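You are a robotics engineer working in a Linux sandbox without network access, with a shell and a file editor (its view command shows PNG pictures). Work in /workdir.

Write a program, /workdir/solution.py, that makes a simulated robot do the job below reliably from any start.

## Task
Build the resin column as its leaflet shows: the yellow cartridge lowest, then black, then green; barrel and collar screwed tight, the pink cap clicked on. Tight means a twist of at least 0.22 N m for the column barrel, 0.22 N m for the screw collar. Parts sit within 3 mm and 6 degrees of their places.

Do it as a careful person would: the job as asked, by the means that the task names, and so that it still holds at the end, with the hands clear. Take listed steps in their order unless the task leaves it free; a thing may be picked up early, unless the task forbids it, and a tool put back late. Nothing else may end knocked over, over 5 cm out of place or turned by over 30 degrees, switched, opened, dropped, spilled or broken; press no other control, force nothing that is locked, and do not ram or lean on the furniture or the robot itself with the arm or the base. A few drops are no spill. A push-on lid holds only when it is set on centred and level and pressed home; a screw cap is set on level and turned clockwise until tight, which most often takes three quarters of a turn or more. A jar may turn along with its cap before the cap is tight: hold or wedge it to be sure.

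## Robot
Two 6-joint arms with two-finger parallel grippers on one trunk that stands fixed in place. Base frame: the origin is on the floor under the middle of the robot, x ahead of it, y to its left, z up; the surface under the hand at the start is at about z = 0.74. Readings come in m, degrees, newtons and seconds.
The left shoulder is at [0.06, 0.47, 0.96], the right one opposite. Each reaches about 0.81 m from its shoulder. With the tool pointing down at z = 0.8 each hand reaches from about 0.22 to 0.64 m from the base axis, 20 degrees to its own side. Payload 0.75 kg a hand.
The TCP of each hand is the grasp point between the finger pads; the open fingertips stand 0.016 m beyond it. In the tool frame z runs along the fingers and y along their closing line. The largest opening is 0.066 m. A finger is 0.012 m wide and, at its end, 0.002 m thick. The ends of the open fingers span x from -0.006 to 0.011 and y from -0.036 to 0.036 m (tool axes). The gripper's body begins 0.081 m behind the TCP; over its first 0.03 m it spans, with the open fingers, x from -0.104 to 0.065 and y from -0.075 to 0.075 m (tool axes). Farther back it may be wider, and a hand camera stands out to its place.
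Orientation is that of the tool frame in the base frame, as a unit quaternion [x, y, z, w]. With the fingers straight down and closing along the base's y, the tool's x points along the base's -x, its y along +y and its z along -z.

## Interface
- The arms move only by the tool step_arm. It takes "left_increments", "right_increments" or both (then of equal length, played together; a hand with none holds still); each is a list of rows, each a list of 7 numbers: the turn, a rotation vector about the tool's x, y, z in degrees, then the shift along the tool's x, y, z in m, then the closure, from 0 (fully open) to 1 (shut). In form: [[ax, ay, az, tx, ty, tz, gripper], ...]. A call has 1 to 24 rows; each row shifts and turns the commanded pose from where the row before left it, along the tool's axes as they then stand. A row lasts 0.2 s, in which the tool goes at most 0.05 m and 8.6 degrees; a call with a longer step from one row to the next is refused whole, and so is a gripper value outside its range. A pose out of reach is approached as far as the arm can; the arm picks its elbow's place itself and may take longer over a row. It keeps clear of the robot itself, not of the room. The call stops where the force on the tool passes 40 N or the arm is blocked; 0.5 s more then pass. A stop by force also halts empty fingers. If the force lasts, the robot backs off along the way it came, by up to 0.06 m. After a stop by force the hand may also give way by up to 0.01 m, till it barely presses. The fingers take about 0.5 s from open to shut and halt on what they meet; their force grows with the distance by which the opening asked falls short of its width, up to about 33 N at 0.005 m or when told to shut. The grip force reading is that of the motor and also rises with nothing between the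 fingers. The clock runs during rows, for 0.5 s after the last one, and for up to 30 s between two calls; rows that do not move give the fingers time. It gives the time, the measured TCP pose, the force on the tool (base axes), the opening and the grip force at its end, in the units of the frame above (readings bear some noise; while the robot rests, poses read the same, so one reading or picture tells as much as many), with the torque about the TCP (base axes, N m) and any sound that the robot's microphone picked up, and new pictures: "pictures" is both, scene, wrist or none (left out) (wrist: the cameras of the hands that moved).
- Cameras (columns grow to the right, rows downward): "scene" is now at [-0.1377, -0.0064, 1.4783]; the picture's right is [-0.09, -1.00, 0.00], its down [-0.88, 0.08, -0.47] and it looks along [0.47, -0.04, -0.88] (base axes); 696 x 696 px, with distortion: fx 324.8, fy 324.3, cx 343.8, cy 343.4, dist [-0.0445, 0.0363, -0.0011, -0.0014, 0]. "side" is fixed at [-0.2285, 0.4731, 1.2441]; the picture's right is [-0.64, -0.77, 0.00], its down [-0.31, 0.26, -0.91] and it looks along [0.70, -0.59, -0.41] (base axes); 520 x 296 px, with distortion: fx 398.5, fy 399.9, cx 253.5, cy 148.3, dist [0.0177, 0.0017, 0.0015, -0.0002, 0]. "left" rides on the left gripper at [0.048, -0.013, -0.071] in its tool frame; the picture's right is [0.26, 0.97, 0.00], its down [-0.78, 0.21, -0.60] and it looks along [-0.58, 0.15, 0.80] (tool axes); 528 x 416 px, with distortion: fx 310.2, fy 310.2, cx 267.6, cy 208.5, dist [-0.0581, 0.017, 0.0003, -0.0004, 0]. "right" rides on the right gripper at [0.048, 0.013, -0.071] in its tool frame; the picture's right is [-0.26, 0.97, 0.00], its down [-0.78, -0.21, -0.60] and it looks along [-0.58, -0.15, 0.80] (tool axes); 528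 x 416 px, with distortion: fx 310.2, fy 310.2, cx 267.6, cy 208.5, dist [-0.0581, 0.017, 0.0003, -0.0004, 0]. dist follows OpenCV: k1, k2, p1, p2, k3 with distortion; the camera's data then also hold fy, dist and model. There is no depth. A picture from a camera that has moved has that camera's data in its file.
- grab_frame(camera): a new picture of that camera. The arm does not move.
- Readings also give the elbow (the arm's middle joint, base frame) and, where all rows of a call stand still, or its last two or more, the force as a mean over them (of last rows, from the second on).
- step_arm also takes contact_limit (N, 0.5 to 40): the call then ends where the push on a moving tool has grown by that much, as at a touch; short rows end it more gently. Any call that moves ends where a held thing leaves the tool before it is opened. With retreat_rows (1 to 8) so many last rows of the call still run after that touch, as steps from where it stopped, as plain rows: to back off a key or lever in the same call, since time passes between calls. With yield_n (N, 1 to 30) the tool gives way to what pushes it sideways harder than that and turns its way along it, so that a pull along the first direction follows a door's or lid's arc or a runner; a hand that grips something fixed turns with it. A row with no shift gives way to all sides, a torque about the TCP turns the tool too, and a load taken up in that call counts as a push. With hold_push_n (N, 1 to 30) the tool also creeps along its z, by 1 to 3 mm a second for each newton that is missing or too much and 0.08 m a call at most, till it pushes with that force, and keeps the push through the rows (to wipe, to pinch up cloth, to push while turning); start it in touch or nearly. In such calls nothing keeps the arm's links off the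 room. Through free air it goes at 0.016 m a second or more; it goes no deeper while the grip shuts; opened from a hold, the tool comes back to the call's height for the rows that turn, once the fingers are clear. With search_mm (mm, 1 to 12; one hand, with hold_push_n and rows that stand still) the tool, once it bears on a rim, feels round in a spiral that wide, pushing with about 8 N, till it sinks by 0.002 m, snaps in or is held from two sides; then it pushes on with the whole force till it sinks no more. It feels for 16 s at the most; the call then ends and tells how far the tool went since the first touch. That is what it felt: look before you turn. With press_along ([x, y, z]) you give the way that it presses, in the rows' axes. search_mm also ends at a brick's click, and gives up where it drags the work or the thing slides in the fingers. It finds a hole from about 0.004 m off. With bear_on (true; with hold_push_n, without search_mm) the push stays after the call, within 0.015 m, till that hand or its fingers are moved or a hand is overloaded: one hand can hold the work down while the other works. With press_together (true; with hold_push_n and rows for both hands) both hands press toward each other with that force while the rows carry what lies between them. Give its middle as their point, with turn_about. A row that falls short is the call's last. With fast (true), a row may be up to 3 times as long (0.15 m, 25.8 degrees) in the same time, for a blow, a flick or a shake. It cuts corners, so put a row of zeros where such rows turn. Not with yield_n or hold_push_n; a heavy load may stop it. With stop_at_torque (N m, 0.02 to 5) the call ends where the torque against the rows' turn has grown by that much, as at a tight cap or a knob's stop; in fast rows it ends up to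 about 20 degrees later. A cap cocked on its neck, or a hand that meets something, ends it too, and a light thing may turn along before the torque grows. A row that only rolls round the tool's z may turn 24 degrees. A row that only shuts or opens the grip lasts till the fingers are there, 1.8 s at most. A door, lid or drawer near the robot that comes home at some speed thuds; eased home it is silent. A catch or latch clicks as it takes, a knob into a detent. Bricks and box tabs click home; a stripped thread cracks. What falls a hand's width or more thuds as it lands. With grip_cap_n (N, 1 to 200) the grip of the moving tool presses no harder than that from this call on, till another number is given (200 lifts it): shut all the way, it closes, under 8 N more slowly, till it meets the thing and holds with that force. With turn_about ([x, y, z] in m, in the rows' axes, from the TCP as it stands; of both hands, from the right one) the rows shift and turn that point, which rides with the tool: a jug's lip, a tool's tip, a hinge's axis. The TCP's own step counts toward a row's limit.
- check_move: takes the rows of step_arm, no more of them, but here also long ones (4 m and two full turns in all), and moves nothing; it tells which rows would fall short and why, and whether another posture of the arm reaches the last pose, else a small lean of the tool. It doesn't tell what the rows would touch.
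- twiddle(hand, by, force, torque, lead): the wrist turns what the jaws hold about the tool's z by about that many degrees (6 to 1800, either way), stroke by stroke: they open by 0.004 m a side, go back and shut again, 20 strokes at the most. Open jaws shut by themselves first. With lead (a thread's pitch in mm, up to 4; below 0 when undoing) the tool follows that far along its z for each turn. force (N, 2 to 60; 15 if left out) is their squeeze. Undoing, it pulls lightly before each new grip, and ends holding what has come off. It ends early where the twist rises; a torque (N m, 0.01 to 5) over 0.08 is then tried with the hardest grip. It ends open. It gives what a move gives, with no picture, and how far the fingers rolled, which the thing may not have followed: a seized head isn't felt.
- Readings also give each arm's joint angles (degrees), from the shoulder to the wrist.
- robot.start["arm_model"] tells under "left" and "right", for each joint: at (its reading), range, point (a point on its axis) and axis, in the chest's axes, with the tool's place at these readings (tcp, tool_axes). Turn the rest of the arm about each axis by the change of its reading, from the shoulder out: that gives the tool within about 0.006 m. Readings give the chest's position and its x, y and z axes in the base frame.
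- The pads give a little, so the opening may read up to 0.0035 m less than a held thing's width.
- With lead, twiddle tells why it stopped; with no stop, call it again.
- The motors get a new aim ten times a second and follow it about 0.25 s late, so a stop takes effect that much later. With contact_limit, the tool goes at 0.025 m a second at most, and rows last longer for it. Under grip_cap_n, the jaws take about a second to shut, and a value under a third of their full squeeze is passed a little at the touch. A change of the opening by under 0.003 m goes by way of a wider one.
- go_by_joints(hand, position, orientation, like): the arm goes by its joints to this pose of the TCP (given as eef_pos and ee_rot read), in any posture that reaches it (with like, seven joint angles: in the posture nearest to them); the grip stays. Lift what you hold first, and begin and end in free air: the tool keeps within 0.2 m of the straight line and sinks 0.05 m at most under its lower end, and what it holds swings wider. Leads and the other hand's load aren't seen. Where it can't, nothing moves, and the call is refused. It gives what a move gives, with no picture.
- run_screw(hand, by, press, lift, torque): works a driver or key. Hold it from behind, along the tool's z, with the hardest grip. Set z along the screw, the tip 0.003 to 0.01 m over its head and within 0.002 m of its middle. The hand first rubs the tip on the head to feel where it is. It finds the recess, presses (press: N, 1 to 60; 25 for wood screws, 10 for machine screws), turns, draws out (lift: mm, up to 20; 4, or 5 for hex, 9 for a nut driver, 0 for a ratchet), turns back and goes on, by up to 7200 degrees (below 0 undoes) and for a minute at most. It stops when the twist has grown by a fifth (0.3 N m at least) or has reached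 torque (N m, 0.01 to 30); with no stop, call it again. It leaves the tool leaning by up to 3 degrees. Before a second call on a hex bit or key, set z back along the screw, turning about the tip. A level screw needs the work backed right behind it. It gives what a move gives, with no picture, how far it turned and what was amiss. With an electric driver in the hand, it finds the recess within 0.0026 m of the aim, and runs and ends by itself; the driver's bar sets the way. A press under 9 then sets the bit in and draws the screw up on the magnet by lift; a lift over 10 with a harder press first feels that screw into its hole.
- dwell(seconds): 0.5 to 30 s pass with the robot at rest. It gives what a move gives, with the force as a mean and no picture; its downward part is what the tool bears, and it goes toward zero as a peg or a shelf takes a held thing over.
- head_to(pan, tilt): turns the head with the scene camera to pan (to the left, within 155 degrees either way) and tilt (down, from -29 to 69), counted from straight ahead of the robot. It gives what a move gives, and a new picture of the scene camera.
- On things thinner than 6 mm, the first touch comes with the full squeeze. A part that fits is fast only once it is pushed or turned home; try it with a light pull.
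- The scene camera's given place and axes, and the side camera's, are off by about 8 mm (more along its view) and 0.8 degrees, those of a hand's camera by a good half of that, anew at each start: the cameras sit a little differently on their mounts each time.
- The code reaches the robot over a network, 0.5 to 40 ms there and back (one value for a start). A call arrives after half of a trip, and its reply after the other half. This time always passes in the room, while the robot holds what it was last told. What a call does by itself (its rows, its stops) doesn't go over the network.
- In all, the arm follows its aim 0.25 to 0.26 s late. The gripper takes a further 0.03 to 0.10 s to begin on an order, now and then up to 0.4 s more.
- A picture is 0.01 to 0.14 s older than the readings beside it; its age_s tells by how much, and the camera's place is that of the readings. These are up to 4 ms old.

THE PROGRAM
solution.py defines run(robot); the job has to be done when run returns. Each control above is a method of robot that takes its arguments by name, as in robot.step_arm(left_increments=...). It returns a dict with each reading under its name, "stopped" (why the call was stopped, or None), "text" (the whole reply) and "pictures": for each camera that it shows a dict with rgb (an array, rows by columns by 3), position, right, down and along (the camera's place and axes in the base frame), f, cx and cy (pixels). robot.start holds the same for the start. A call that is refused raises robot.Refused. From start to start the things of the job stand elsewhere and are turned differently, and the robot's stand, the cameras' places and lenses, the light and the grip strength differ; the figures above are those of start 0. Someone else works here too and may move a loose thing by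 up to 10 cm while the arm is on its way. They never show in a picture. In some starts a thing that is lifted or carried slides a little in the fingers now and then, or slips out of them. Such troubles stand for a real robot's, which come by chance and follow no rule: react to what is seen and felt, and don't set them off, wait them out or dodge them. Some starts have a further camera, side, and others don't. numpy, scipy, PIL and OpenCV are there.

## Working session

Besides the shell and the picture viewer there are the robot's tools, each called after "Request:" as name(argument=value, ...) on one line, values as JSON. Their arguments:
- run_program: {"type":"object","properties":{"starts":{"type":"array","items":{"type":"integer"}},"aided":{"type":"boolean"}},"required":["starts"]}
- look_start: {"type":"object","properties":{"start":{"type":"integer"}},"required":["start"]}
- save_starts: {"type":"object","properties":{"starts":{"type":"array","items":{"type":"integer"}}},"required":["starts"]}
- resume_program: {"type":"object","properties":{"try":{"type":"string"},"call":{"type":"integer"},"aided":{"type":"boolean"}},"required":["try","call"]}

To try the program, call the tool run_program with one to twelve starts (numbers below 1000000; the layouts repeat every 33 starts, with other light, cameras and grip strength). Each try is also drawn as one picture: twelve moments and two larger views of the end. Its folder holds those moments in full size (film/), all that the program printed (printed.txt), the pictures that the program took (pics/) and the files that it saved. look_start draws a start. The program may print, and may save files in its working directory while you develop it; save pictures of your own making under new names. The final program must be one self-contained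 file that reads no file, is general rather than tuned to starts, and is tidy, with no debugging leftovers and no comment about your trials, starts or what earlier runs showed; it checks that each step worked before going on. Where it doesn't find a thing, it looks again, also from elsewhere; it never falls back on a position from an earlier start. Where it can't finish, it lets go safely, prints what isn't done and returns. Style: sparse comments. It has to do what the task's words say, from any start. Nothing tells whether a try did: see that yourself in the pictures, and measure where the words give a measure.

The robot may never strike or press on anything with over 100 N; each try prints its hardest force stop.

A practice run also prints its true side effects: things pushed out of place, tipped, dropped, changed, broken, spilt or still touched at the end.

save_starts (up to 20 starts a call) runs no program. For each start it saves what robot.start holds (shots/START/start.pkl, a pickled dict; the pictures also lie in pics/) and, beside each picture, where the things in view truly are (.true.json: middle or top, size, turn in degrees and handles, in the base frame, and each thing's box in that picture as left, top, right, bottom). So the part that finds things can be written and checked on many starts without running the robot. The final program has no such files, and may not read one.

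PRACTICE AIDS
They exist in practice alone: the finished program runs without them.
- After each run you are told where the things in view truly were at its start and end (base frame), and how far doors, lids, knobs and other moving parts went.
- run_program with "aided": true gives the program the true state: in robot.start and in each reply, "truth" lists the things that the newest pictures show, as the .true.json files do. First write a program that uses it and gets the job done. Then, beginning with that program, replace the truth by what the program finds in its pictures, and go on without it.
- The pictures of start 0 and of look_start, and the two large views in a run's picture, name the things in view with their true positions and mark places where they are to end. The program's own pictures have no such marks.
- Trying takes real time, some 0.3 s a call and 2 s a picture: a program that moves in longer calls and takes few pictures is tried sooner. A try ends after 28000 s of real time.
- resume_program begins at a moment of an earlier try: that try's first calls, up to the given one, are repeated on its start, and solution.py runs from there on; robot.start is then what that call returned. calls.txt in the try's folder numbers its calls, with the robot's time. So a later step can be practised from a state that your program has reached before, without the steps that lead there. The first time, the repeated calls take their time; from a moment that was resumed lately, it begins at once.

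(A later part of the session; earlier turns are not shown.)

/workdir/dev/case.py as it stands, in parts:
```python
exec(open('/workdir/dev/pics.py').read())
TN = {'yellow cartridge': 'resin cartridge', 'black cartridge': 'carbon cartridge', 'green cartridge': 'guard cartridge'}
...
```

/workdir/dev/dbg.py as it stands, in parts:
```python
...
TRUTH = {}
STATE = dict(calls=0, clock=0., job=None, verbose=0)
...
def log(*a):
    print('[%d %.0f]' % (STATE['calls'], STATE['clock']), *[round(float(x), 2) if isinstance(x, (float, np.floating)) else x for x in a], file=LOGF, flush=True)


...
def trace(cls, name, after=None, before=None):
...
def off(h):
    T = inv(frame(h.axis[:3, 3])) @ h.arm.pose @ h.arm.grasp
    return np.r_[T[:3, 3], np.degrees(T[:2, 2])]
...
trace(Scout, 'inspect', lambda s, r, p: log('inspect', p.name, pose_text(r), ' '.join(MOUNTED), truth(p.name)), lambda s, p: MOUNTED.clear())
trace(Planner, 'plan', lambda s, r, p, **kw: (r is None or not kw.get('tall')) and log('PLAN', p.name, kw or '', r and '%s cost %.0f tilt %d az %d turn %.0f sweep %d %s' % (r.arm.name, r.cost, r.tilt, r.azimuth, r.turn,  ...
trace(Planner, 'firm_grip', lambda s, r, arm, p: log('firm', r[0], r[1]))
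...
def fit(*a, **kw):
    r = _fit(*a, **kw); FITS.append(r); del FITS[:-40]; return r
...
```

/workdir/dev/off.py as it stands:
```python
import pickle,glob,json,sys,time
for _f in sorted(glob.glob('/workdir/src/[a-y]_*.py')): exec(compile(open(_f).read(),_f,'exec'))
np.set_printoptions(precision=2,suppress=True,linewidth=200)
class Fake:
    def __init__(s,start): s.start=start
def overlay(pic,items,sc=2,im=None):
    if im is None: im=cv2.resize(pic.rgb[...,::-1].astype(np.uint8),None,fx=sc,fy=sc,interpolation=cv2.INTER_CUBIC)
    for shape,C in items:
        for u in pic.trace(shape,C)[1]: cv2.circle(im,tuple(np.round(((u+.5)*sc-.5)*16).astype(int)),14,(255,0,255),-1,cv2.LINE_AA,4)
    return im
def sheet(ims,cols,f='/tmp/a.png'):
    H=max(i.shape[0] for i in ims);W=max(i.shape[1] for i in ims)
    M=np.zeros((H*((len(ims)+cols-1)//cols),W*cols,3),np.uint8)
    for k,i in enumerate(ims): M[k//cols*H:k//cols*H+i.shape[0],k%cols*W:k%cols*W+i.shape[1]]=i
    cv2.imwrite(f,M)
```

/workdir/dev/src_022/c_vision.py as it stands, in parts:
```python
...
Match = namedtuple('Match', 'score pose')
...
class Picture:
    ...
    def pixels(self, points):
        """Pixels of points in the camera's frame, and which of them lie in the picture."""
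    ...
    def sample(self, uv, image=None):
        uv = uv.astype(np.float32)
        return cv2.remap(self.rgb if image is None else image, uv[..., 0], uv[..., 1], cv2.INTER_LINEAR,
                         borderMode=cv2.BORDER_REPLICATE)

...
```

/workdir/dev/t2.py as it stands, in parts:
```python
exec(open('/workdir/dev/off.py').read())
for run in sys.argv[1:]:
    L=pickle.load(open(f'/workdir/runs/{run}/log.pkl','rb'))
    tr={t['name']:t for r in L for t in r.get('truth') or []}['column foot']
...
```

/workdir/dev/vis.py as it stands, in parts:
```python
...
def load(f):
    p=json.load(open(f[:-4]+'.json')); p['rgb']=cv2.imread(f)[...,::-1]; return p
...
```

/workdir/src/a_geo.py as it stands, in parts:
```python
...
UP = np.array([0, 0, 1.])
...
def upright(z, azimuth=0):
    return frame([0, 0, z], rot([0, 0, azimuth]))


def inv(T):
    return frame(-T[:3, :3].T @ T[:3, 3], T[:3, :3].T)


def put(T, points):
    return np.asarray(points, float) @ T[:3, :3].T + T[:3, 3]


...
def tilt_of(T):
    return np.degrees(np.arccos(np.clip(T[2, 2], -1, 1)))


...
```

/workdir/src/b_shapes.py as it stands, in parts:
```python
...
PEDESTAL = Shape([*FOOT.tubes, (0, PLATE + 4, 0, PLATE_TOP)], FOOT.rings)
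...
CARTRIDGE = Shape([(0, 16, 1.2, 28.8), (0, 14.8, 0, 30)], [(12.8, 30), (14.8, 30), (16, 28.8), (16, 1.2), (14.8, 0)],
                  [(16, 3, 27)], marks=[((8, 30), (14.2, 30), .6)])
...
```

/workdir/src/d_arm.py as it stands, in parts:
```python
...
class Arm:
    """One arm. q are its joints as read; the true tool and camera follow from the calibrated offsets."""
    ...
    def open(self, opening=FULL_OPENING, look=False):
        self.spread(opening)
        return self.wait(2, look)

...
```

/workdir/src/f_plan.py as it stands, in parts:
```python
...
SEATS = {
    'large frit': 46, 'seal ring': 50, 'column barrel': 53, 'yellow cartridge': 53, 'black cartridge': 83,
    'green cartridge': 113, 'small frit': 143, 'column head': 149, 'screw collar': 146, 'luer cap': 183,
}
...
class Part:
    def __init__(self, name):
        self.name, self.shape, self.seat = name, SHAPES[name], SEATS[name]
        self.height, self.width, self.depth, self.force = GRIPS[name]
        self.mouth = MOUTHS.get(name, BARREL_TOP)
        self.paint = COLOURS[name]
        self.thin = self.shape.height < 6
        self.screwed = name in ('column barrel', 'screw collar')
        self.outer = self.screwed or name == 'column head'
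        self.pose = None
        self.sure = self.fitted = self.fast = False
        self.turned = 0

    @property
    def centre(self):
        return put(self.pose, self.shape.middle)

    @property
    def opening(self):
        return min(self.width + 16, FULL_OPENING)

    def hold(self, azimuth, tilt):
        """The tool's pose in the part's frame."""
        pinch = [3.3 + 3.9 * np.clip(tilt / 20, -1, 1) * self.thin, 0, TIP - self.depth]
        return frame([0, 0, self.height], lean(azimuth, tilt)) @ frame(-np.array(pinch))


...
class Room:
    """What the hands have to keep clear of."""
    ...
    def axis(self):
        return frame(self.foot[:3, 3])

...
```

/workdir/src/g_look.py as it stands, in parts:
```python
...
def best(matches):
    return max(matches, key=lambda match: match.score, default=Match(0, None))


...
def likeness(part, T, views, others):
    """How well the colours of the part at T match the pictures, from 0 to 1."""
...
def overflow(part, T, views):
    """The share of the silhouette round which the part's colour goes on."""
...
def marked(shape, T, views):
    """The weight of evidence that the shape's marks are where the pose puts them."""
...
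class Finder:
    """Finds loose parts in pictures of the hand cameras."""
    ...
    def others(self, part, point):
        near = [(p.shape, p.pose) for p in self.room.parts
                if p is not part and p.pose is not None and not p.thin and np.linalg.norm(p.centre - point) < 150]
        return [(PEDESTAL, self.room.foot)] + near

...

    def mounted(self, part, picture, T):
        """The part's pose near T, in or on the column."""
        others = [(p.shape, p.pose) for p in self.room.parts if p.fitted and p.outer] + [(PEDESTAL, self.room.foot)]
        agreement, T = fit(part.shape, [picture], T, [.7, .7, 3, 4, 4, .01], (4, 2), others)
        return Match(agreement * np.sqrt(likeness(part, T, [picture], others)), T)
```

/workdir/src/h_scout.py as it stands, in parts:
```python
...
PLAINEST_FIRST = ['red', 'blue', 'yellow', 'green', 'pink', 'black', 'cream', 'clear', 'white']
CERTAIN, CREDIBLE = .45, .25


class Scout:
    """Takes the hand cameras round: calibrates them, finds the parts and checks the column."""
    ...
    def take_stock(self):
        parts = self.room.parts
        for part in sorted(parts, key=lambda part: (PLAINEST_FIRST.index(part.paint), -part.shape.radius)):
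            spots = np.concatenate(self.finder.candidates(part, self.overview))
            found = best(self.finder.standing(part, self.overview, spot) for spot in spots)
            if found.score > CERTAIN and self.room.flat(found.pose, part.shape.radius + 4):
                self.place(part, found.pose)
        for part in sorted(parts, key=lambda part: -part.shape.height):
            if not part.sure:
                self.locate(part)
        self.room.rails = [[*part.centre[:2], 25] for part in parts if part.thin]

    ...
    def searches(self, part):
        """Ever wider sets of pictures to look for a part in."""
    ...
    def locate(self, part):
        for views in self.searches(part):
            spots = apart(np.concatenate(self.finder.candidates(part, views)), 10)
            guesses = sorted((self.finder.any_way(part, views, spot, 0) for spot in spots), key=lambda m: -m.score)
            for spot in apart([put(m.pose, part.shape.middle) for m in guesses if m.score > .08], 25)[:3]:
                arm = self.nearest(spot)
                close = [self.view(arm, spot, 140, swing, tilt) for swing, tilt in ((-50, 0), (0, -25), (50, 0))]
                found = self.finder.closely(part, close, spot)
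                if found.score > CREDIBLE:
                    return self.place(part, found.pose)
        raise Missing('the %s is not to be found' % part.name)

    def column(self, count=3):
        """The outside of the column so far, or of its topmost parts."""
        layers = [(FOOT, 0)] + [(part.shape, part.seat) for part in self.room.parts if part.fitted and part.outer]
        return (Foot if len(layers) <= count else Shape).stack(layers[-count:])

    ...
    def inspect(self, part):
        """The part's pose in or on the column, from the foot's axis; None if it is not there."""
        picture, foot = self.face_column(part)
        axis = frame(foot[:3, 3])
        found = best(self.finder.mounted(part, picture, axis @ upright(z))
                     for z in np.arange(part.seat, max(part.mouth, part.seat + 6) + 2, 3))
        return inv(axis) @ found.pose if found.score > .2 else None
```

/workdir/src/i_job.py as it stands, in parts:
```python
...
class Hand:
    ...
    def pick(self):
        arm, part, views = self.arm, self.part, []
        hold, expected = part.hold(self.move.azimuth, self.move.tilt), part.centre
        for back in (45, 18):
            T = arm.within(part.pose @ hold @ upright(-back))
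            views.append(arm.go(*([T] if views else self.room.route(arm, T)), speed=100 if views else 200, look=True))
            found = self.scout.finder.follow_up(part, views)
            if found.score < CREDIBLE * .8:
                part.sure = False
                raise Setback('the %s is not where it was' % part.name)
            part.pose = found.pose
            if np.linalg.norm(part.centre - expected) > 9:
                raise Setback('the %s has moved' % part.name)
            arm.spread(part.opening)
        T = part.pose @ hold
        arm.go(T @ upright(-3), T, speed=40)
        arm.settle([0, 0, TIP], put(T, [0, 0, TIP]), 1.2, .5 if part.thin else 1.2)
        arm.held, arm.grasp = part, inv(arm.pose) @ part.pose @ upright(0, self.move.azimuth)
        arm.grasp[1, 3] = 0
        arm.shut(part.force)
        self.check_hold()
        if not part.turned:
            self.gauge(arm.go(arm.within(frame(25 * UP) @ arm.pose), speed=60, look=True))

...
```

Request:
run_program(starts=[35,4], aided=true)

```text
start 35: the program ran to its end; ended at 425 s after 174 calls; force stops 0; side effects: none; picture: runs/023_start35/film.png
truly, at the start (base frame, m): large frit middle [0.37, 0.285, 0.76], turned -90.0 degrees; seal ring middle [0.37, 0.055, 0.76], turned -90.0 degrees; resin cartridge middle [0.346, 0.125, 0.763], turned -118.0 degrees; carbon cartridge middle [0.274, 0.062, 0.755], turned 121.0 degrees; guard cartridge middle [0.369, 0.184, 0.763], turned -137.0 degrees; small frit middle [0.37, 0.37, 0.761], turned -90.0 degrees; column head middle [0.537, 0.268, 0.769], turned -116.0 degrees; column barrel middle [0.545, 0.341, 0.802], turned 127.0 degrees; screw collar middle [0.53, -0.009, 0.758], turned 152.0 degrees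; luer cap middle [0.46, -0.005, 0.756], turned -56.0 degrees; column foot middle [0.47, 0.17, 0.777], turned -90.0 degrees; column kit board middle [0.44, 0.17, 0.749], turned -90.0 degrees; folded scrub top middle [0.459, -0.274, 0.769], turned -89.0 degrees; folded scrub top middle [0.476, -0.269, 0.749], turned -91.0 degrees; blue scrub top middle [0.47, 0.635, 0.758]; resin column leaflet middle [0.736, 0.144, 0.873], turned -87.0 degrees
truly, at the end (base frame, m): large frit middle [0.47, 0.17, 0.796], turned -90.0 degrees; seal ring middle [0.37, 0.055, 0.76], turned -90.0 degrees; resin cartridge middle [0.346, 0.125, 0.763], turned -118.0 degrees; carbon cartridge middle [0.274, 0.062, 0.755], turned 121.0 degrees; guard cartridge middle [0.369, 0.184, 0.763], turned -137.0 degrees; small frit middle [0.37, 0.37, 0.761], turned -90.0 degrees; column head middle [0.537, 0.268, 0.769], turned -116.0 degrees; column barrel middle [0.545, 0.341, 0.802], turned 127.0 degrees; screw collar middle [0.53, -0.009, 0.758], turned 152.0 degrees; luer cap middle [0.46, -0.005, 0.756], turned -56.0 degrees; folded scrub top middle [0.459, -0.274, 0.769], turned -89.0 degrees; folded scrub top middle [0.476, -0.269, 0.749], turned -91.0 degrees; column foot middle [0.47, 0.17, 0.777], turned -90.0 degrees; column kit board middle [0.44, 0.17, 0.749], turned -90.0 degrees; blue scrub top middle [0.47, 0.635, 0.758]
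the large frit is not in the fingers
the large frit is not in the fingers
the large frit is not in the fingers
the large frit is not in the fingers
the large frit is not in the fingers
the large frit is not in the fingers
the large frit is not in the fingers
the large frit is not in the fingers
the large frit is not in the fingers
the large frit is not in the fingers
the large frit is not in the fingers
Stopping: the large frit does not take its place
Not fitted: large frit, seal ring, column barrel, yellow cartridge, black cartridge, green cartridge, small frit, column head, screw collar, luer cap

start 4: the program ran to its end; ended at 493 s after 227 calls; force stops 0; side effects: none; picture: runs/023_start4/film.png
truly, at the start (base frame, m): large frit middle [0.37, 0.085, 0.76], turned -90.0 degrees; seal ring middle [0.37, -0.145, 0.76], turned -90.0 degrees; resin cartridge middle [0.292, -0.139, 0.759], turned -163.0 degrees; carbon cartridge middle [0.272, 0.054, 0.756], turned 91.0 degrees; guard cartridge middle [0.546, -0.124, 0.763], turned -118.0 degrees; small frit middle [0.37, 0.169, 0.761], turned -90.0 degrees; column head middle [0.375, 0.006, 0.769], turned 91.0 degrees; column barrel middle [0.562, 0.091, 0.801], turned 90.0 degrees; screw collar middle [0.353, -0.217, 0.758], turned 52.0 degrees; luer cap middle [0.286, -0.214, 0.748], turned 25.0 degrees; folded scrub top middle [0.459, -0.474, 0.769], turned -89.0 degrees; folded scrub top middle [0.476, -0.469, 0.749], turned -91.0 degrees; column foot middle [0.47, -0.03, 0.777], turned -90.0 degrees; column kit board middle [0.44, -0.03, 0.749], turned -90.0 degrees; resin column leaflet middle [0.708, -0.025, 0.873], turned -91.0 degrees
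truly, at the end (base frame, m): large frit middle [0.47, -0.031, 0.797], turned -101.0 degrees; seal ring middle [0.37, -0.145, 0.76], turned -90.0 degrees; resin cartridge middle [0.29, -0.139, 0.759], turned -164.0 degrees; carbon cartridge middle [0.272, 0.054, 0.756], turned 91.0 degrees; guard cartridge middle [0.546, -0.124, 0.763], turned -118.0 degrees; small frit middle [0.37, 0.169, 0.761], turned -90.0 degrees; column head middle [0.375, 0.006, 0.77], turned 91.0 degrees; column barrel middle [0.562, 0.091, 0.802], turned 90.0 degrees; screw collar middle [0.353, -0.217, 0.758], turned 52.0 degrees; luer cap middle [0.286, -0.214, 0.748], turned 25.0 degrees; folded scrub top middle [0.459, -0.474, 0.769], turned -89.0 degrees; blue scrub top middle [0.47, 0.435, 0.758]; folded scrub top middle [0.476, -0.469, 0.749], turned -91.0 degrees
the large frit is not in the fingers
the large frit is not in the fingers
the large frit is not in the fingers
the large frit is not in the fingers
the large frit is not in the fingers
the large frit is not in the fingers
the large frit is not in the fingers
the large frit is not in the fingers
the large frit is not in the fingers
the large frit is not in the fingers
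the large frit is not in the fingers
Stopping: the large frit does not take its place
Not fitted: large frit, seal ring, column barrel, yellow cartridge, black cartridge, green cartridge, small frit, column head, screw collar, luer cap
```

```bash
cd /workdir; head -70 runs/023_start4/log.txt | cut -c1-220; grep -E "column|inspect" runs/023_start35/log.txt | head -12 | cut -c1-200; ls runs/023_start4/pics | wc -l
```

```text
[5 7] scene foot [466.4 -28.6 748. ] tilt 0.0 T[470, -30, 777] t0 z[748, 806] y-90.0 @3
[20 58] survey right [17, 18, 19, 20]
[20 58] calibrated right True 9 0.46 [ 0.34 -0.33  0.69 -1.78 -1.47 -1.46 -1.12  0.57  6.27 -0.12 -0.43  0.08] [475.73 -32.8  746.62]
[36 109] survey left [33, 34, 35, 36]
[36 109] calibrated left True 18 0.72 [ 1.72 -0.31  0.22 -3.43  1.42  1.17 -3.14  2.09  7.96  0.03  0.4  -0.46] [471.52 -28.8  747.54]
[36 109] place seal ring [ 370.7 -144.2  758.8] tilt 0.0 T[370, -145, 760] t0 z[758, 761] y-90.0 @36
[36 109] place screw collar [ 354.3 -216.6  757.5] tilt 0.0 T[353, -217, 758] t0 z[748, 768] y52.0 @36
[36 109] place green cartridge [ 549.9 -122.8  762.5] tilt 0.0 T[546, -124, 763] t0 z[748, 778] y-118.0 @36
[36 109] place luer cap [ 287.6 -214.   747.5] tilt 0.0 T[286, -214, 748] t0 z[740, 756] y25.0 @36
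[36 109] place large frit [369.7  85.5 758.5] tilt 0.0 T[370, 85, 760] t0 z[758, 762] y-90.0 @36
[36 109] place small frit [368.4 170.6 758.7] tilt 0.0 T[370, 169, 761] t0 z[759, 763] y-90.0 @36
[36 109] place column head [375.4   6.7 768. ] tilt 0.0 T[375, 6, 769] t0 z[748, 790] y91.0 @36
[36 109] LOCATE column barrel
[39 139] closely column barrel [563.  94. 800.] 0.52 [562.4  93.5 801.5] tilt 0.2 T[562, 91, 801] t0 z[748, 855] y90.0 @39
[39 139] place column barrel [562.5  93.7 801.5] tilt 0.0 T[562, 91, 801] t0 z[748, 855] y90.0 @39
[39 139] LOCATE yellow cartridge
[43 173] closely yellow cartridge [ 292. -138.  758.] 0.65 [ 292.6 -139.6  758.4] tilt 20.6 T[292, -139, 759] t21 z[738, 780] y-163.0 @43
[43 173] place yellow cartridge [ 292.6 -139.6  758.7] tilt 20.6 T[292, -139, 759] t21 z[738, 780] y-163.0 @43
[43 173] LOCATE black cartridge
[47 202] closely black cartridge [272.  54. 753.] 0.30 [273.9  54.3 754.7] tilt 92.1 T[272, 54, 756] t90 z[734, 778] y91.0 @47
[47 202] place black cartridge [273.9  54.3 755.8] tilt 92.1 T[272, 54, 756] t90 z[734, 778] y91.0 @47
[47 202] PLAN large frit  right cost 21 tilt 20 az 60 turn 47 sweep 0 none
[48 213] seen large frit 0.74 [372.2  85.9 759.2] tilt 0.0 [2.56 0.44 0.64] T[370, 85, 760] t0 z[758, 762] y-90.0 @48
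[49 214] seen large frit 0.71 [371.8  86.  759.5] tilt 0.1 [-0.41  0.02  0.37] T[370, 85, 760] t0 z[758, 762] y-90.0 @49
[53 222] gauge [ 0.83 -0.24  2.57 -1.37 -0.17  0.  ] 0.33/0.69 z 29.9 open 37.8 T[370, 82, 780] t2 z[777, 783] y-89.0 @53
[54 226] gauge [ 0.04 -0.01 -0.06 -0.53  0.2   0.  ] 0.69/0.69 z 72.6 open 37.8 T[471, -31, 822] t1 z[820, 825] y-102.0 @54
[55 228] gauge [-0.11 -0.06  0.14 -0.39  0.01 -0.  ] 0.70/0.70 z 62.2 open 37.8 T[470, -29, 812] t1 z[810, 815] y-102.0 @55
[55 228] align [-0.1  -0.4   0.53] 0.8
[67 243] gauge [ 0.05 -0.08 -0.01 -0.24 -0.03 -0.  ] 0.68/0.68 z 59.1 open 37.8 T[469, -29, 809] t1 z[807, 812] y-103.0 @67
[67 243] hover 58.8 [-0.72  0.71 59.11  0.79  0.64]
[67 243] let go large frit
[70 248] column [ 0.42 -0.07  0.12  0.    0.   -0.08] [471.52 -28.8  747.54] T[470, -30, 778] t0 z[748, 807] y-90.0 @70
[70 248] inspect large frit [-0.8 -0.5 55.7] tilt 1.4 46:0.00 49:0.00 52:0.00 56:0.81 58:0.25 T[471, -31, 797] t0 z[795, 799] y-101.0 @70
[70 248] place large frit [470.7 -29.3 805.2] tilt 0.0 T[471, -31, 797] t0 z[795, 799] y-101.0 @70
[70 248] PLAN large frit  right cost 46 tilt 15 az 30 turn 47 sweep 0 none
[71 251] seen large frit 0.81 [470.3 -29.7 806.6] tilt 0.1 [-0.37 -0.33  1.35] T[471, -31, 797] t0 z[795, 799] y-101.0 @71
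[72 252] seen large frit 0.83 [470.4 -29.7 806.4] tilt 0.2 [ 0.05 -0.06 -0.11] T[471, -31, 797] t0 z[795, 799] y-101.0 @72
[76 259] SETBACK the large frit is not in the fingers
[76 259] let go large frit
[79 264] column [ 0.56  0.15  0.16  0.    0.   -0.16] [471.52 -28.8  747.54] T[470, -30, 778] t0 z[748, 807] y-90.0 @79
[79 264] inspect large frit [-0.9 -0.5 55.8] tilt 1.4 46:0.00 49:0.00 53:0.33 56:0.79 56:0.43 T[471, -31, 797] t0 z[795, 799] y-101.0 @79
[79 264] place large frit [470.7 -29.3 805.3] tilt 0.0 T[471, -31, 797] t0 z[795, 799] y-101.0 @79
[79 264] PLAN large frit  right cost 46 tilt 15 az 30 turn 47 sweep 0 none
[80 266] seen large frit 0.80 [470.1 -29.4 806.5] tilt 0.1 [-0.53 -0.09  1.21] T[471, -31, 797] t0 z[795, 799] y-101.0 @80
[81 268] seen large frit 0.79 [470.3 -29.6 806.4] tilt 0.1 [ 0.12 -0.16 -0.14] T[471, -31, 797] t0 z[795, 799] y-101.0 @81
[93 283] SETBACK the large frit is not in the fingers
[93 283] let go large frit
[96 289] column [ 0.67  0.1   0.26  0.   -0.   -0.12] [471.52 -28.8  747.54] T[470, -30, 778] t0 z[748, 807] y-90.0 @96
[96 289] inspect large frit [-0.8 -0.6 55.8] tilt 1.5 46:0.00 50:0.32 53:0.48 56:0.79 56:0.46 T[471, -31, 797] t0 z[795, 799] y-101.0 @96
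[96 289] place large frit [470.7 -29.4 805.4] tilt 0.0 T[471, -31, 797] t0 z[795, 799] y-101.0 @96
[96 289] PLAN large frit  right cost 46 tilt 15 az 30 turn 47 sweep 0 none
[97 291] seen large frit 0.80 [470.3 -29.9 806.5] tilt 0.1 [-0.35 -0.56  1.16] T[471, -31, 797] t0 z[795, 799] y-101.0 @97
[98 293] seen large frit 0.83 [470.4 -29.9 806.5] tilt 0.2 [0.05 0.04 0.02] T[471, -31, 797] t0 z[795, 799] y-101.0 @98
[110 308] SETBACK the large frit is not in the fingers
[110 308] let go large frit
[113 313] column [ 0.44  0.09  0.25  0.    0.   -0.15] [471.52 -28.8  747.54] T[470, -30, 778] t0 z[748, 807] y-90.0 @113
[113 313] inspect large frit [-0.9 -0.6 55.9] tilt 1.4 46:0.00 49:0.00 52:0.00 56:0.80 57:0.44 T[471, -31, 797] t0 z[795, 799] y-101.0 @113
[113 313] place large frit [470.6 -29.4 805.4] tilt 0.0 T[471, -31, 797] t0 z[795, 799] y-101.0 @113
[113 313] PLAN large frit  right cost 46 tilt 15 az 30 turn 47 sweep 0 none
[114 316] seen large frit 0.81 [470.6 -29.2 806.6] tilt 0.1 [0.02 0.17 1.19] T[471, -31, 797] t0 z[795, 799] y-101.0 @114
[115 318] seen large frit 0.71 [470.8 -29.3 805.6] tilt 0.1 [ 0.15 -0.1  -0.95] T[471, -31, 797] t0 z[795, 799] y-101.0 @115
[127 332] SETBACK the large frit is not in the fingers
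[127 332] let go large frit
[130 338] column [ 0.6   0.18  0.24  0.01 -0.   -0.27] [471.52 -28.8  747.54] T[470, -30, 778] t0 z[748, 807] y-90.0 @130
[130 338] inspect large frit [-0.9 -0.6 55.8] tilt 1.5 46:0.00 49:0.00 53:0.35 56:0.80 56:0.44 T[471, -31, 797] t0 z[795, 799] y-101.0 @130
[130 338] place large frit [470.6 -29.4 805.3] tilt 0.0 T[471, -31, 797] t0 z[795, 799] y-101.0 @130
[130 338] PLAN large frit  right cost 46 tilt 15 az 30 turn 47 sweep 0 none
[131 340] seen large frit 0.80 [470.6 -29.6 806.5] tilt 0.1 [-0.02 -0.23  1.21] T[471, -31, 797] t0 z[795, 799] y-101.0 @131
[132 342] seen large frit 0.82 [470.6 -29.5 806.3] tilt 0.2 [-0.02  0.09 -0.16] T[471, -31, 797] t0 z[795, 799] y-101.0 @132
[138 350] SETBACK the large frit is not in the fingers
[37 112] place column barrel [545.9 347.4 802.1] tilt 0.0 T[545, 341, 802] t0 z[749, 855] y127.0 @37
[37 112] LOCATE column head
[40 143] closely column head [539. 274. 771.] 0.51 [539.  274.2 770.2] tilt 0.4 T[537, 268, 769] t0 z[748, 790] y-116.0 @40
[40 143] place column head [539.1 274.3 770.2] tilt 0.0 T[537, 268, 769] t0 z[748, 790] y-116.0 @40
[66 237] column [ 0.53 -0.21 -0.4   0.   -0.01  0.69] [473.51 175.2  748.6 ] T[470, 170, 777] t0 z[748, 806] y-90.0 @66
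[66 237] inspect large frit [-0.4  0.1 55.5] tilt 1.6 44:0.51 50:0.63 53:0.73 55:0.86 55:0.86 T[470, 170, 796] t0 z[794, 798] y-90.0 @66
[81 260] column [-0.    0.31 -0.18 -0.   -0.01  0.6 ] [473.51 175.2  748.6 ] T[470, 170, 777] t0 z[748, 806] y-90.0 @81
[81 260] inspect large frit [-0.5  0.  56.3] tilt 1.3 46:0.54 46:0.59 52:0.00 56:0.85 56:0.85 T[470, 170, 796] t0 z[794, 798] y-90.0 @81
[90 275] column [-0.24  0.44 -0.14 -0.   -0.01  0.57] [473.51 175.2  748.6 ] T[470, 170, 777] t0 z[748, 806] y-90.0 @90
[90 275] inspect large frit [-0.5  0.  56.3] tilt 1.5 45:0.57 45:0.67 55:0.77 56:0.85 56:0.85 T[470, 170, 796] t0 z[794, 798] y-90.0 @90
[99 291] column [-0.55  0.41 -0.25  0.   -0.01  0.48] [473.51 175.2  748.6 ] T[470, 170, 777] t0 z[748, 806] y-90.0 @99
[99 291] inspect large frit [-0.4  0.  56. ] tilt 1.5 44:0.67 46:0.54 55:0.73 56:0.85 56:0.85 T[470, 170, 796] t0 z[794, 798] y-90.0 @99
158
```

```bash
cd /workdir; mkdir -p data; cp -r runs/023_start4 runs/023_start35 data/; cat > dev/pics.py <<'E'
exec(open('/workdir/dev/off.py').read())
from PIL import Image
import os
TN = {'yellow cartridge': 'resin cartridge', 'black cartridge': 'carbon cartridge', 'green cartridge': 'guard cartridge'}
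def folder(name): return '/workdir/data/'+name if os.path.exists('/workdir/data/'+name) else '/workdir/runs/'+name
class Run:
    def __init__(s, name):
        s.name=name; s.D=pickle.load(open(f'{folder(name)}/data.pkl','rb'))
        s.files=[f for f in sorted(glob.glob(f'{folder(name)}/pics/*.png'),key=lambda f:(int(f.split('/')[-1].split('_')[0]),f)) if '/000_' not in f and 'scene' not in f and 'side' not in f]
        s.log=open(f'{folder(name)}/log.txt').read().split('\n')
    def index(s,call): return next(i for i,p in enumerate(s.D['pics']) if p['call']>=call)
    def find(s,text,n=0): return s.calls(text)[n]
    def calls(s,text): return [int(l[1:].split()[0]) for l in s.log if text in l and l[0]=='[']
    def pic(s,call):
        i=s.index(call); m=s.D['pics'][i]; f=s.files[i]
        d=json.load(open(f[:-3]+'json')); d['rgb']=np.array(Image.open(f).convert('RGB'))
        arm=Arm.__new__(Arm); arm.name=m['arm']; arm.errors=m['errors']; arm.q=m['q']; arm.opening=m['opening']
        arm.held=m['held'] and Part(m['held']); arm.grasp=m['grasp']; arm.grey=m.get('grey')
        if arm.grey is None and 'grey' in m:
            late=[p for p in s.D['pics'] if p['arm']==arm.name and p['grey'] is not None]
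            if late: arm.grey=late[0]['grey']; arm.errors=late[0]['errors']
        p=Picture(d,arm); p.meta=m; p.file=f; return p
    def room(s,call):
        m=s.D['pics'][s.index(call)]; parts=[Part(n) for n in SEATS]
        for p in parts: p.pose,p.sure,p.fitted=m['parts'][p.name]
        r=Room(parts,m['foot']); r.board=m['board']; r.by={p.name:p for p in parts}; return r
def crop(p,c,half,size=400,im=None,sc=1):
    im=p.rgb[...,::-1].astype(np.uint8) if im is None else im
    M=np.array([[1,0,0],[0,1,0.]])*size/(2*half*sc); M[:,2]=size/2-(np.array(c)+.5)*size/(2*half)
    return cv2.warpAffine(im,M,(size,size),flags=cv2.INTER_CUBIC)
def around(p,point,mm=45,size=400,items=()):
    c=put(inv(p.pose),point); im=overlay(p,[(s,inv(p.pose)@T) for s,T in items],3) if items else None
    return crop(p,p.pixels(c)[0],mm*310/c[2],size,im,3 if items else 1)
E
cat > /tmp/t.py <<'E'
exec(open('/workdir/dev/pics.py').read())
ims=[]
for n,cs in (('023_start4',(70,71,47,46)),('023_start35',(66,81,90,99))):
    R=Run(n)
    for c in cs:
        p=R.pic(c); r=R.room(c); ims.append(around(p,put(r.foot,[0,0,50]) if c>50 else np.array([273,54,755.])))
sheet(ims,4)
E
python /tmp/t.py
```

```text
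(no output)
```

View /tmp/a.png

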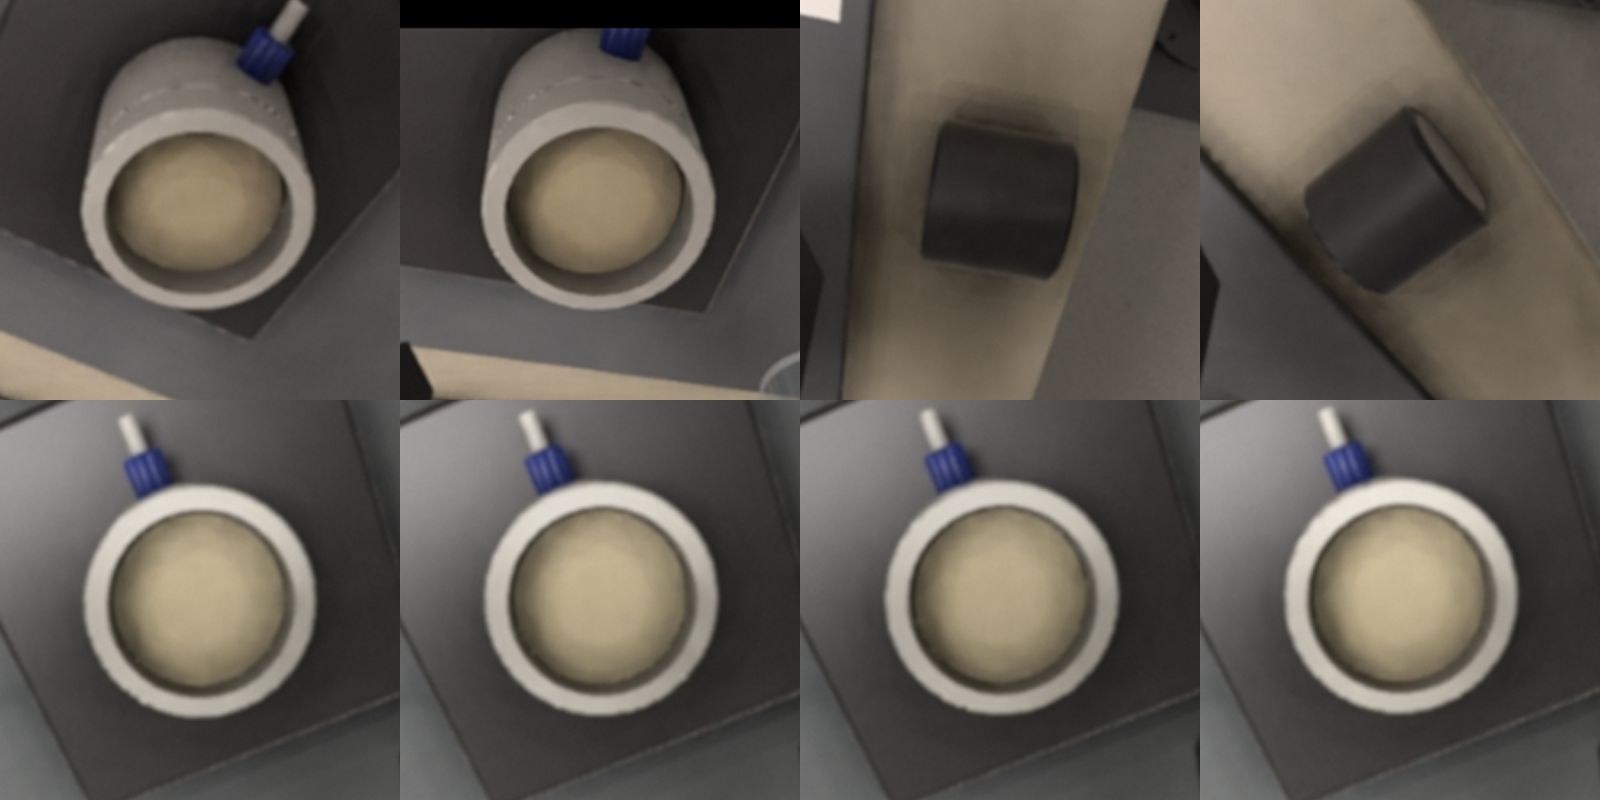

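```bash
cd /workdir; cat > /tmp/t.py <<'E'
exec(open('/workdir/dev/pics.py').read())
for n,cs in (('023_start4',(70,79,30)),('023_start35',(66,81,26))):
    R=Run(n)
    for c in cs:
        p=R.pic(c); r=R.room(max(c,66)); part=r.by['large frit']; T=r.axis@upright(46)
        o=[(PEDESTAL,r.foot)]
        print(n,c,'like %.2f over %.2f'%(likeness(part,T,[p],o),overflow(part,T,[p])), 'up10: %.2f %.2f'%(likeness(part,T@upright(10),[p],o),overflow(part,T@upright(10),[p])),'down8: %.2f'%overflow(part,T@upright(-8),[p]))
R=Run('023_start4'); r=R.room(48); part=r.by['black cartridge']; V=[R.pic(c) for c in (44,46,47)]
print([v.meta['call'] for v in V])
F=Finder(r); o=F.others(part,part.centre); a,T=fit(part.shape,V,part.pose,[6,6,6,15,15,.01],(3,2),o)
print(a,likeness(part,T,V,o),overflow(part,T,V),marked(part.shape,T,V))
for v in V:
    uv,_=v.pixels(put(inv(v.pose)@T,[[0,0,30],[5,0,30],[0,0,0]])); print(v.sample(uv[None],v.tones))
sheet([around(v,part.centre,35,500,[(part.shape,T)]) for v in V],3)
E
python /tmp/t.py
```

```text
023_start4 70 like 0.85 over 0.01 up10: 0.76 0.00 down8: 0.28
023_start4 79 like 0.81 over 0.00 up10: 0.74 0.00 down8: 0.24
023_start4 30 like 0.02 over 0.00 up10: 0.02 0.00 down8: 0.00
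023_start35 66 like 0.88 over 0.02 up10: 0.87 0.00 down8: 0.22
023_start35 81 like 0.87 over 0.01 up10: 0.87 0.00 down8: 0.21
023_start35 26 like 0.02 over 0.00 up10: 0.02 0.00 down8: 0.00
[45, 46, 47]
0.5402143897277952 0.39778787966891743 0.13881935 6.0450525
[[[ 0.04 -0.14 -0.29]
  [ 0.05 -0.13 -0.37]
  [ 0.05 -0.06 -0.72]]]
[[[ 0.04 -0.14 -0.33]
  [ 0.05 -0.14 -0.4 ]
  [ 0.04 -0.04 -0.44]]]
[[[ 0.03 -0.04 -0.75]
  [ 0.05 -0.05 -0.83]
  [ 0.07 -0.13 -0.67]]]
```

View /tmp/a.png

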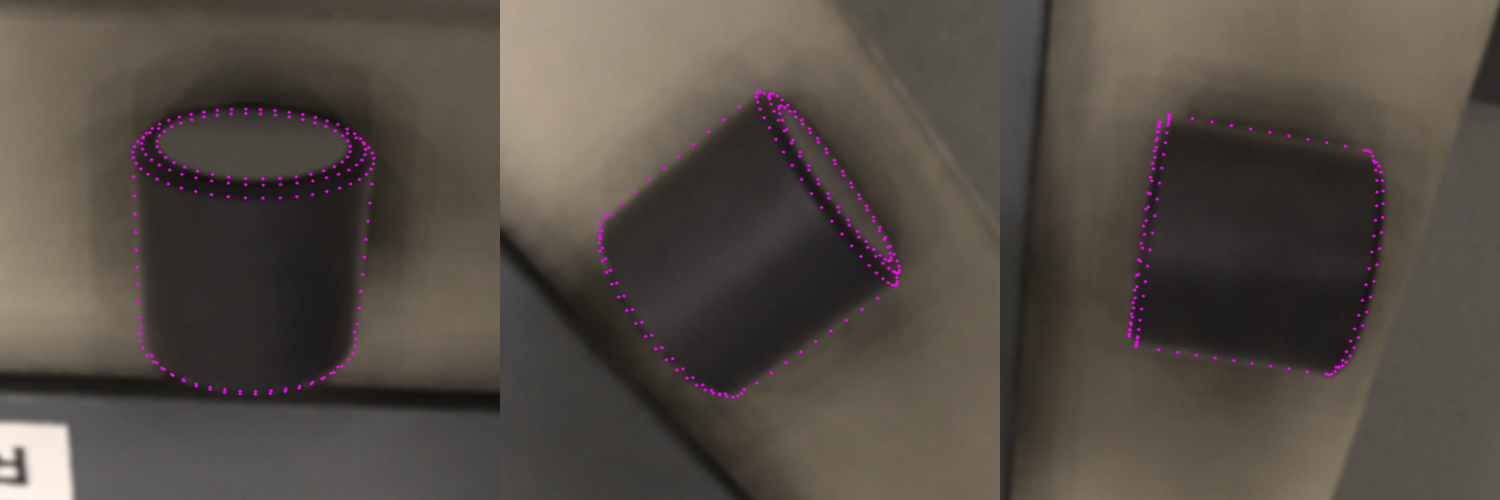

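```bash
cd /workdir; python - <<'E'
def sub(f, a, b, n=1):
    s=open(f).read(); assert a in s, (f,a); open(f,'w').write(s.replace(a,b) if n==0 else s.replace(a,b,n))
f='src/h_scout.py'
sub(f,"""        found = best(self.finder.mounted(part, picture, axis @ upright(z))
                     for z in np.arange(part.seat, max(part.mouth, part.seat + 6) + 2, 3))
""","""        if part.inner and self.finder.dropped_in(part, picture, axis @ upright(part.seat)):
            return upright(part.seat)
        heights = np.arange(part.mouth - 6 if part.inner else part.seat, part.mouth + 4, 3)
        found = best(self.finder.mounted(part, picture, axis @ upright(z)) for z in heights)
""")
sub(f,"""        for views in self.searches(part):
""","""        for views, credible in zip(self.searches(part), (.25, .22, .18, .18)):
""")
sub(f,"found.score > CREDIBLE:","found.score > credible:")
sub(f,"CERTAIN, CREDIBLE = .45, .25\n","")
sub(f,"found.score > CERTAIN","found.score > .45")
sub('src/i_job.py',"CREDIBLE * .8",".15")
f='src/g_look.py'
s=open(f).read()
a=s.index("    def mounted(")
s=s[:a]+'''    @property
    def casing(self):
        return [(PEDESTAL, self.room.foot)] + [(p.shape, p.pose) for p in self.room.parts if p.fitted and p.outer]

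    def mounted(self, part, picture, T):
        """The part's pose near T, on the column."""
        agreement, T = fit(part.shape, [picture], T, [.7, .7, 3, 4, 4, .01], (4, 2), self.casing)
        return Match(agreement * np.sqrt(likeness(part, T, [picture], self.casing)), T)

    def dropped_in(self, part, picture, T):
        """Whether the part's colour shows at T, inside the column, and for a disc no higher up."""
        return likeness(part, T, [picture], self.casing) > .3 and not (part.thin and overflow(part, T, [picture]) > .15)
'''
open(f,'w').write(s)
sub('src/f_plan.py',"""        self.pose = None
""","""        self.inner = self.thin or self.shape is CARTRIDGE
        self.pose = None
""")
f='dev/dbg.py'
sub(f,"trace(Planner, 'plan'","""trace(Finder, 'dropped_in', lambda s, r, p, pic, T: log('dropped in', p.name, r, likeness(p, T, [pic], s.casing), overflow(p, T, [pic])))
def _shut_before(arm, *a, **kw): STATE['shut'] = arm.pose
trace(Arm, 'shut', lambda arm, r, f: log('shut', f, (arm.pose - STATE['shut'])[:3, 3], 'open %.1f' % arm.opening), _shut_before)
trace(Arm, 'settle', lambda arm, r, point, goal, *a: log('settle', r, put(arm.pose, point) - goal))
trace(Planner, 'plan'""")
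open('dev/trust.py','w').write('''

_inspect = Scout.inspect
def _trusting(self, part):
    T = _inspect(self, part)
    t, f = TRUTH[TN.get(part.name, part.name)], TRUTH['column foot']
    if np.linalg.norm(np.array(t['centre'][:2]) - f['centre'][:2]) < .003 and abs(t['foot_top_z'][0] * 1000 - 748 - part.seat) < 3 and t['tilt'] < 5:
        if T is None or np.linalg.norm(T[:3, 3] - part.seat * UP) > 2.5 or tilt_of(T) > 5:
            log('OVERRULED'); return upright(part.seat)
    return T
Scout.inspect = _trusting
''')
E
./build.sh dev/dbg.py dev/trust.py
```

```text
1711 solution.py
```

Request:
run_program(starts=[35,4], aided=true)

```text
start 35: the program ran to its end; ended at 1519 s after 557 calls; force stops 0; side effects: none; picture: runs/024_start35/film.png
truly, at the start (base frame, m): large frit middle [0.37, 0.285, 0.76], turned -90.0 degrees; seal ring middle [0.37, 0.055, 0.76], turned -90.0 degrees; resin cartridge middle [0.346, 0.125, 0.763], turned -118.0 degrees; carbon cartridge middle [0.274, 0.062, 0.755], turned 121.0 degrees; guard cartridge middle [0.369, 0.184, 0.763], turned -137.0 degrees; small frit middle [0.37, 0.37, 0.761], turned -90.0 degrees; column head middle [0.537, 0.268, 0.769], turned -116.0 degrees; column barrel middle [0.545, 0.341, 0.802], turned 127.0 degrees; screw collar middle [0.53, -0.009, 0.758], turned 152.0 degrees; luer cap middle [0.46, -0.005, 0.756], turned -56.0 degrees; column foot middle [0.47, 0.17, 0.777], turned -90.0 degrees; column kit board middle [0.44, 0.17, 0.749], turned -90.0 degrees; folded scrub top middle [0.459, -0.274, 0.769], turned -89.0 degrees; folded scrub top middle [0.476, -0.269, 0.749], turned -91.0 degrees; blue scrub top middle [0.47, 0.635, 0.758]; resin column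 leaflet middle [0.736, 0.144, 0.873], turned -87.0 degrees
truly, at the end (base frame, m): large frit middle [0.47, 0.163, 0.796], turned -102.0 degrees; seal ring middle [0.471, 0.163, 0.8], turned -89.0 degrees; resin cartridge middle [0.47, 0.164, 0.816], turned -119.0 degrees; carbon cartridge middle [0.471, 0.164, 0.846], turned 137.0 degrees; guard cartridge middle [0.471, 0.165, 0.876], turned -122.0 degrees; small frit middle [0.471, 0.165, 0.893], turned -34.0 degrees; column head middle [0.471, 0.164, 0.918], turned -145.0 degrees; column barrel middle [0.471, 0.164, 0.854], turned 146.0 degrees; screw collar middle [0.471, 0.164, 0.905], turned 125.0 degrees; luer cap middle [0.392, -0.022, 0.756], turned 144.0 degrees; folded scrub top middle [0.459, -0.274, 0.769], turned -89.0 degrees; folded scrub top middle [0.476, -0.269, 0.749], turned -91.0 degrees; column foot middle [0.471, 0.164, 0.777], turned -99.0 degrees; column kit board middle [0.446, 0.169, 0.749], turned -91.0 degrees; blue scrub top middle [0.47, 0.635, 0.758]
the column is not where it was
the column is not where it was
the column is not where it was
the column is not where it was
the column is not where it was
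the column is not where it was
the column is not where it was
the column is not where it was
the column is not where it was
the column is not where it was
the column is not where it was
Stopping: the luer cap does not take its place
Not fitted: luer cap

start 4: the program ran to its end; ended at 1309 s after 491 calls; force stops 0; side effects: none; picture: runs/024_start4/film.png
truly, at the start (base frame, m): large frit middle [0.37, 0.085, 0.76], turned -90.0 degrees; seal ring middle [0.37, -0.145, 0.76], turned -90.0 degrees; resin cartridge middle [0.292, -0.139, 0.759], turned -163.0 degrees; carbon cartridge middle [0.272, 0.054, 0.756], turned 91.0 degrees; guard cartridge middle [0.546, -0.124, 0.763], turned -118.0 degrees; small frit middle [0.37, 0.169, 0.761], turned -90.0 degrees; column head middle [0.375, 0.006, 0.769], turned 91.0 degrees; column barrel middle [0.562, 0.091, 0.801], turned 90.0 degrees; screw collar middle [0.353, -0.217, 0.758], turned 52.0 degrees; luer cap middle [0.286, -0.214, 0.748], turned 25.0 degrees; folded scrub top middle [0.459, -0.474, 0.769], turned -89.0 degrees; folded scrub top middle [0.476, -0.469, 0.749], turned -91.0 degrees; column foot middle [0.47, -0.03, 0.777], turned -90.0 degrees; column kit board middle [0.44, -0.03, 0.749], turned -90.0 degrees; resin column leaflet middle [0.708, -0.025, 0.873], turned -91.0 degrees
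truly, at the end (base frame, m): large frit middle [0.468, -0.028, 0.797], turned -102.0 degrees; seal ring middle [0.469, -0.028, 0.8], turned -88.0 degrees; resin cartridge middle [0.468, -0.028, 0.817], turned 59.0 degrees; carbon cartridge middle [0.272, 0.054, 0.756], turned 91.0 degrees; guard cartridge middle [0.545, -0.121, 0.763], turned -118.0 degrees; small frit middle [0.367, 0.169, 0.761], turned -90.0 degrees; column head middle [0.373, 0.008, 0.77], turned 91.0 degrees; column barrel middle [0.468, -0.028, 0.854], turned 106.0 degrees; screw collar middle [0.353, -0.216, 0.758], turned 53.0 degrees; luer cap middle [0.286, -0.214, 0.748], turned 25.0 degrees; folded scrub top middle [0.459, -0.474, 0.769], turned -89.0 degrees; folded scrub top middle [0.476, -0.469, 0.749], turned -91.0 degrees; blue scrub top middle [0.47, 0.435, 0.758]
the black cartridge is not in the fingers
the black cartridge is not in the fingers
the black cartridge is not in the fingers
the black cartridge is not in the fingers
the black cartridge is not in the fingers
the black cartridge is not in the fingers
the black cartridge is not in the fingers
the black cartridge is not in the fingers
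the black cartridge is not in the fingers
the black cartridge is not in the fingers
the black cartridge is not in the fingers
the black cartridge is not in the fingers
Stopping: the black cartridge does not take its place
Not fitted: black cartridge, green cartridge, small frit, column head, screw collar, luer cap
```

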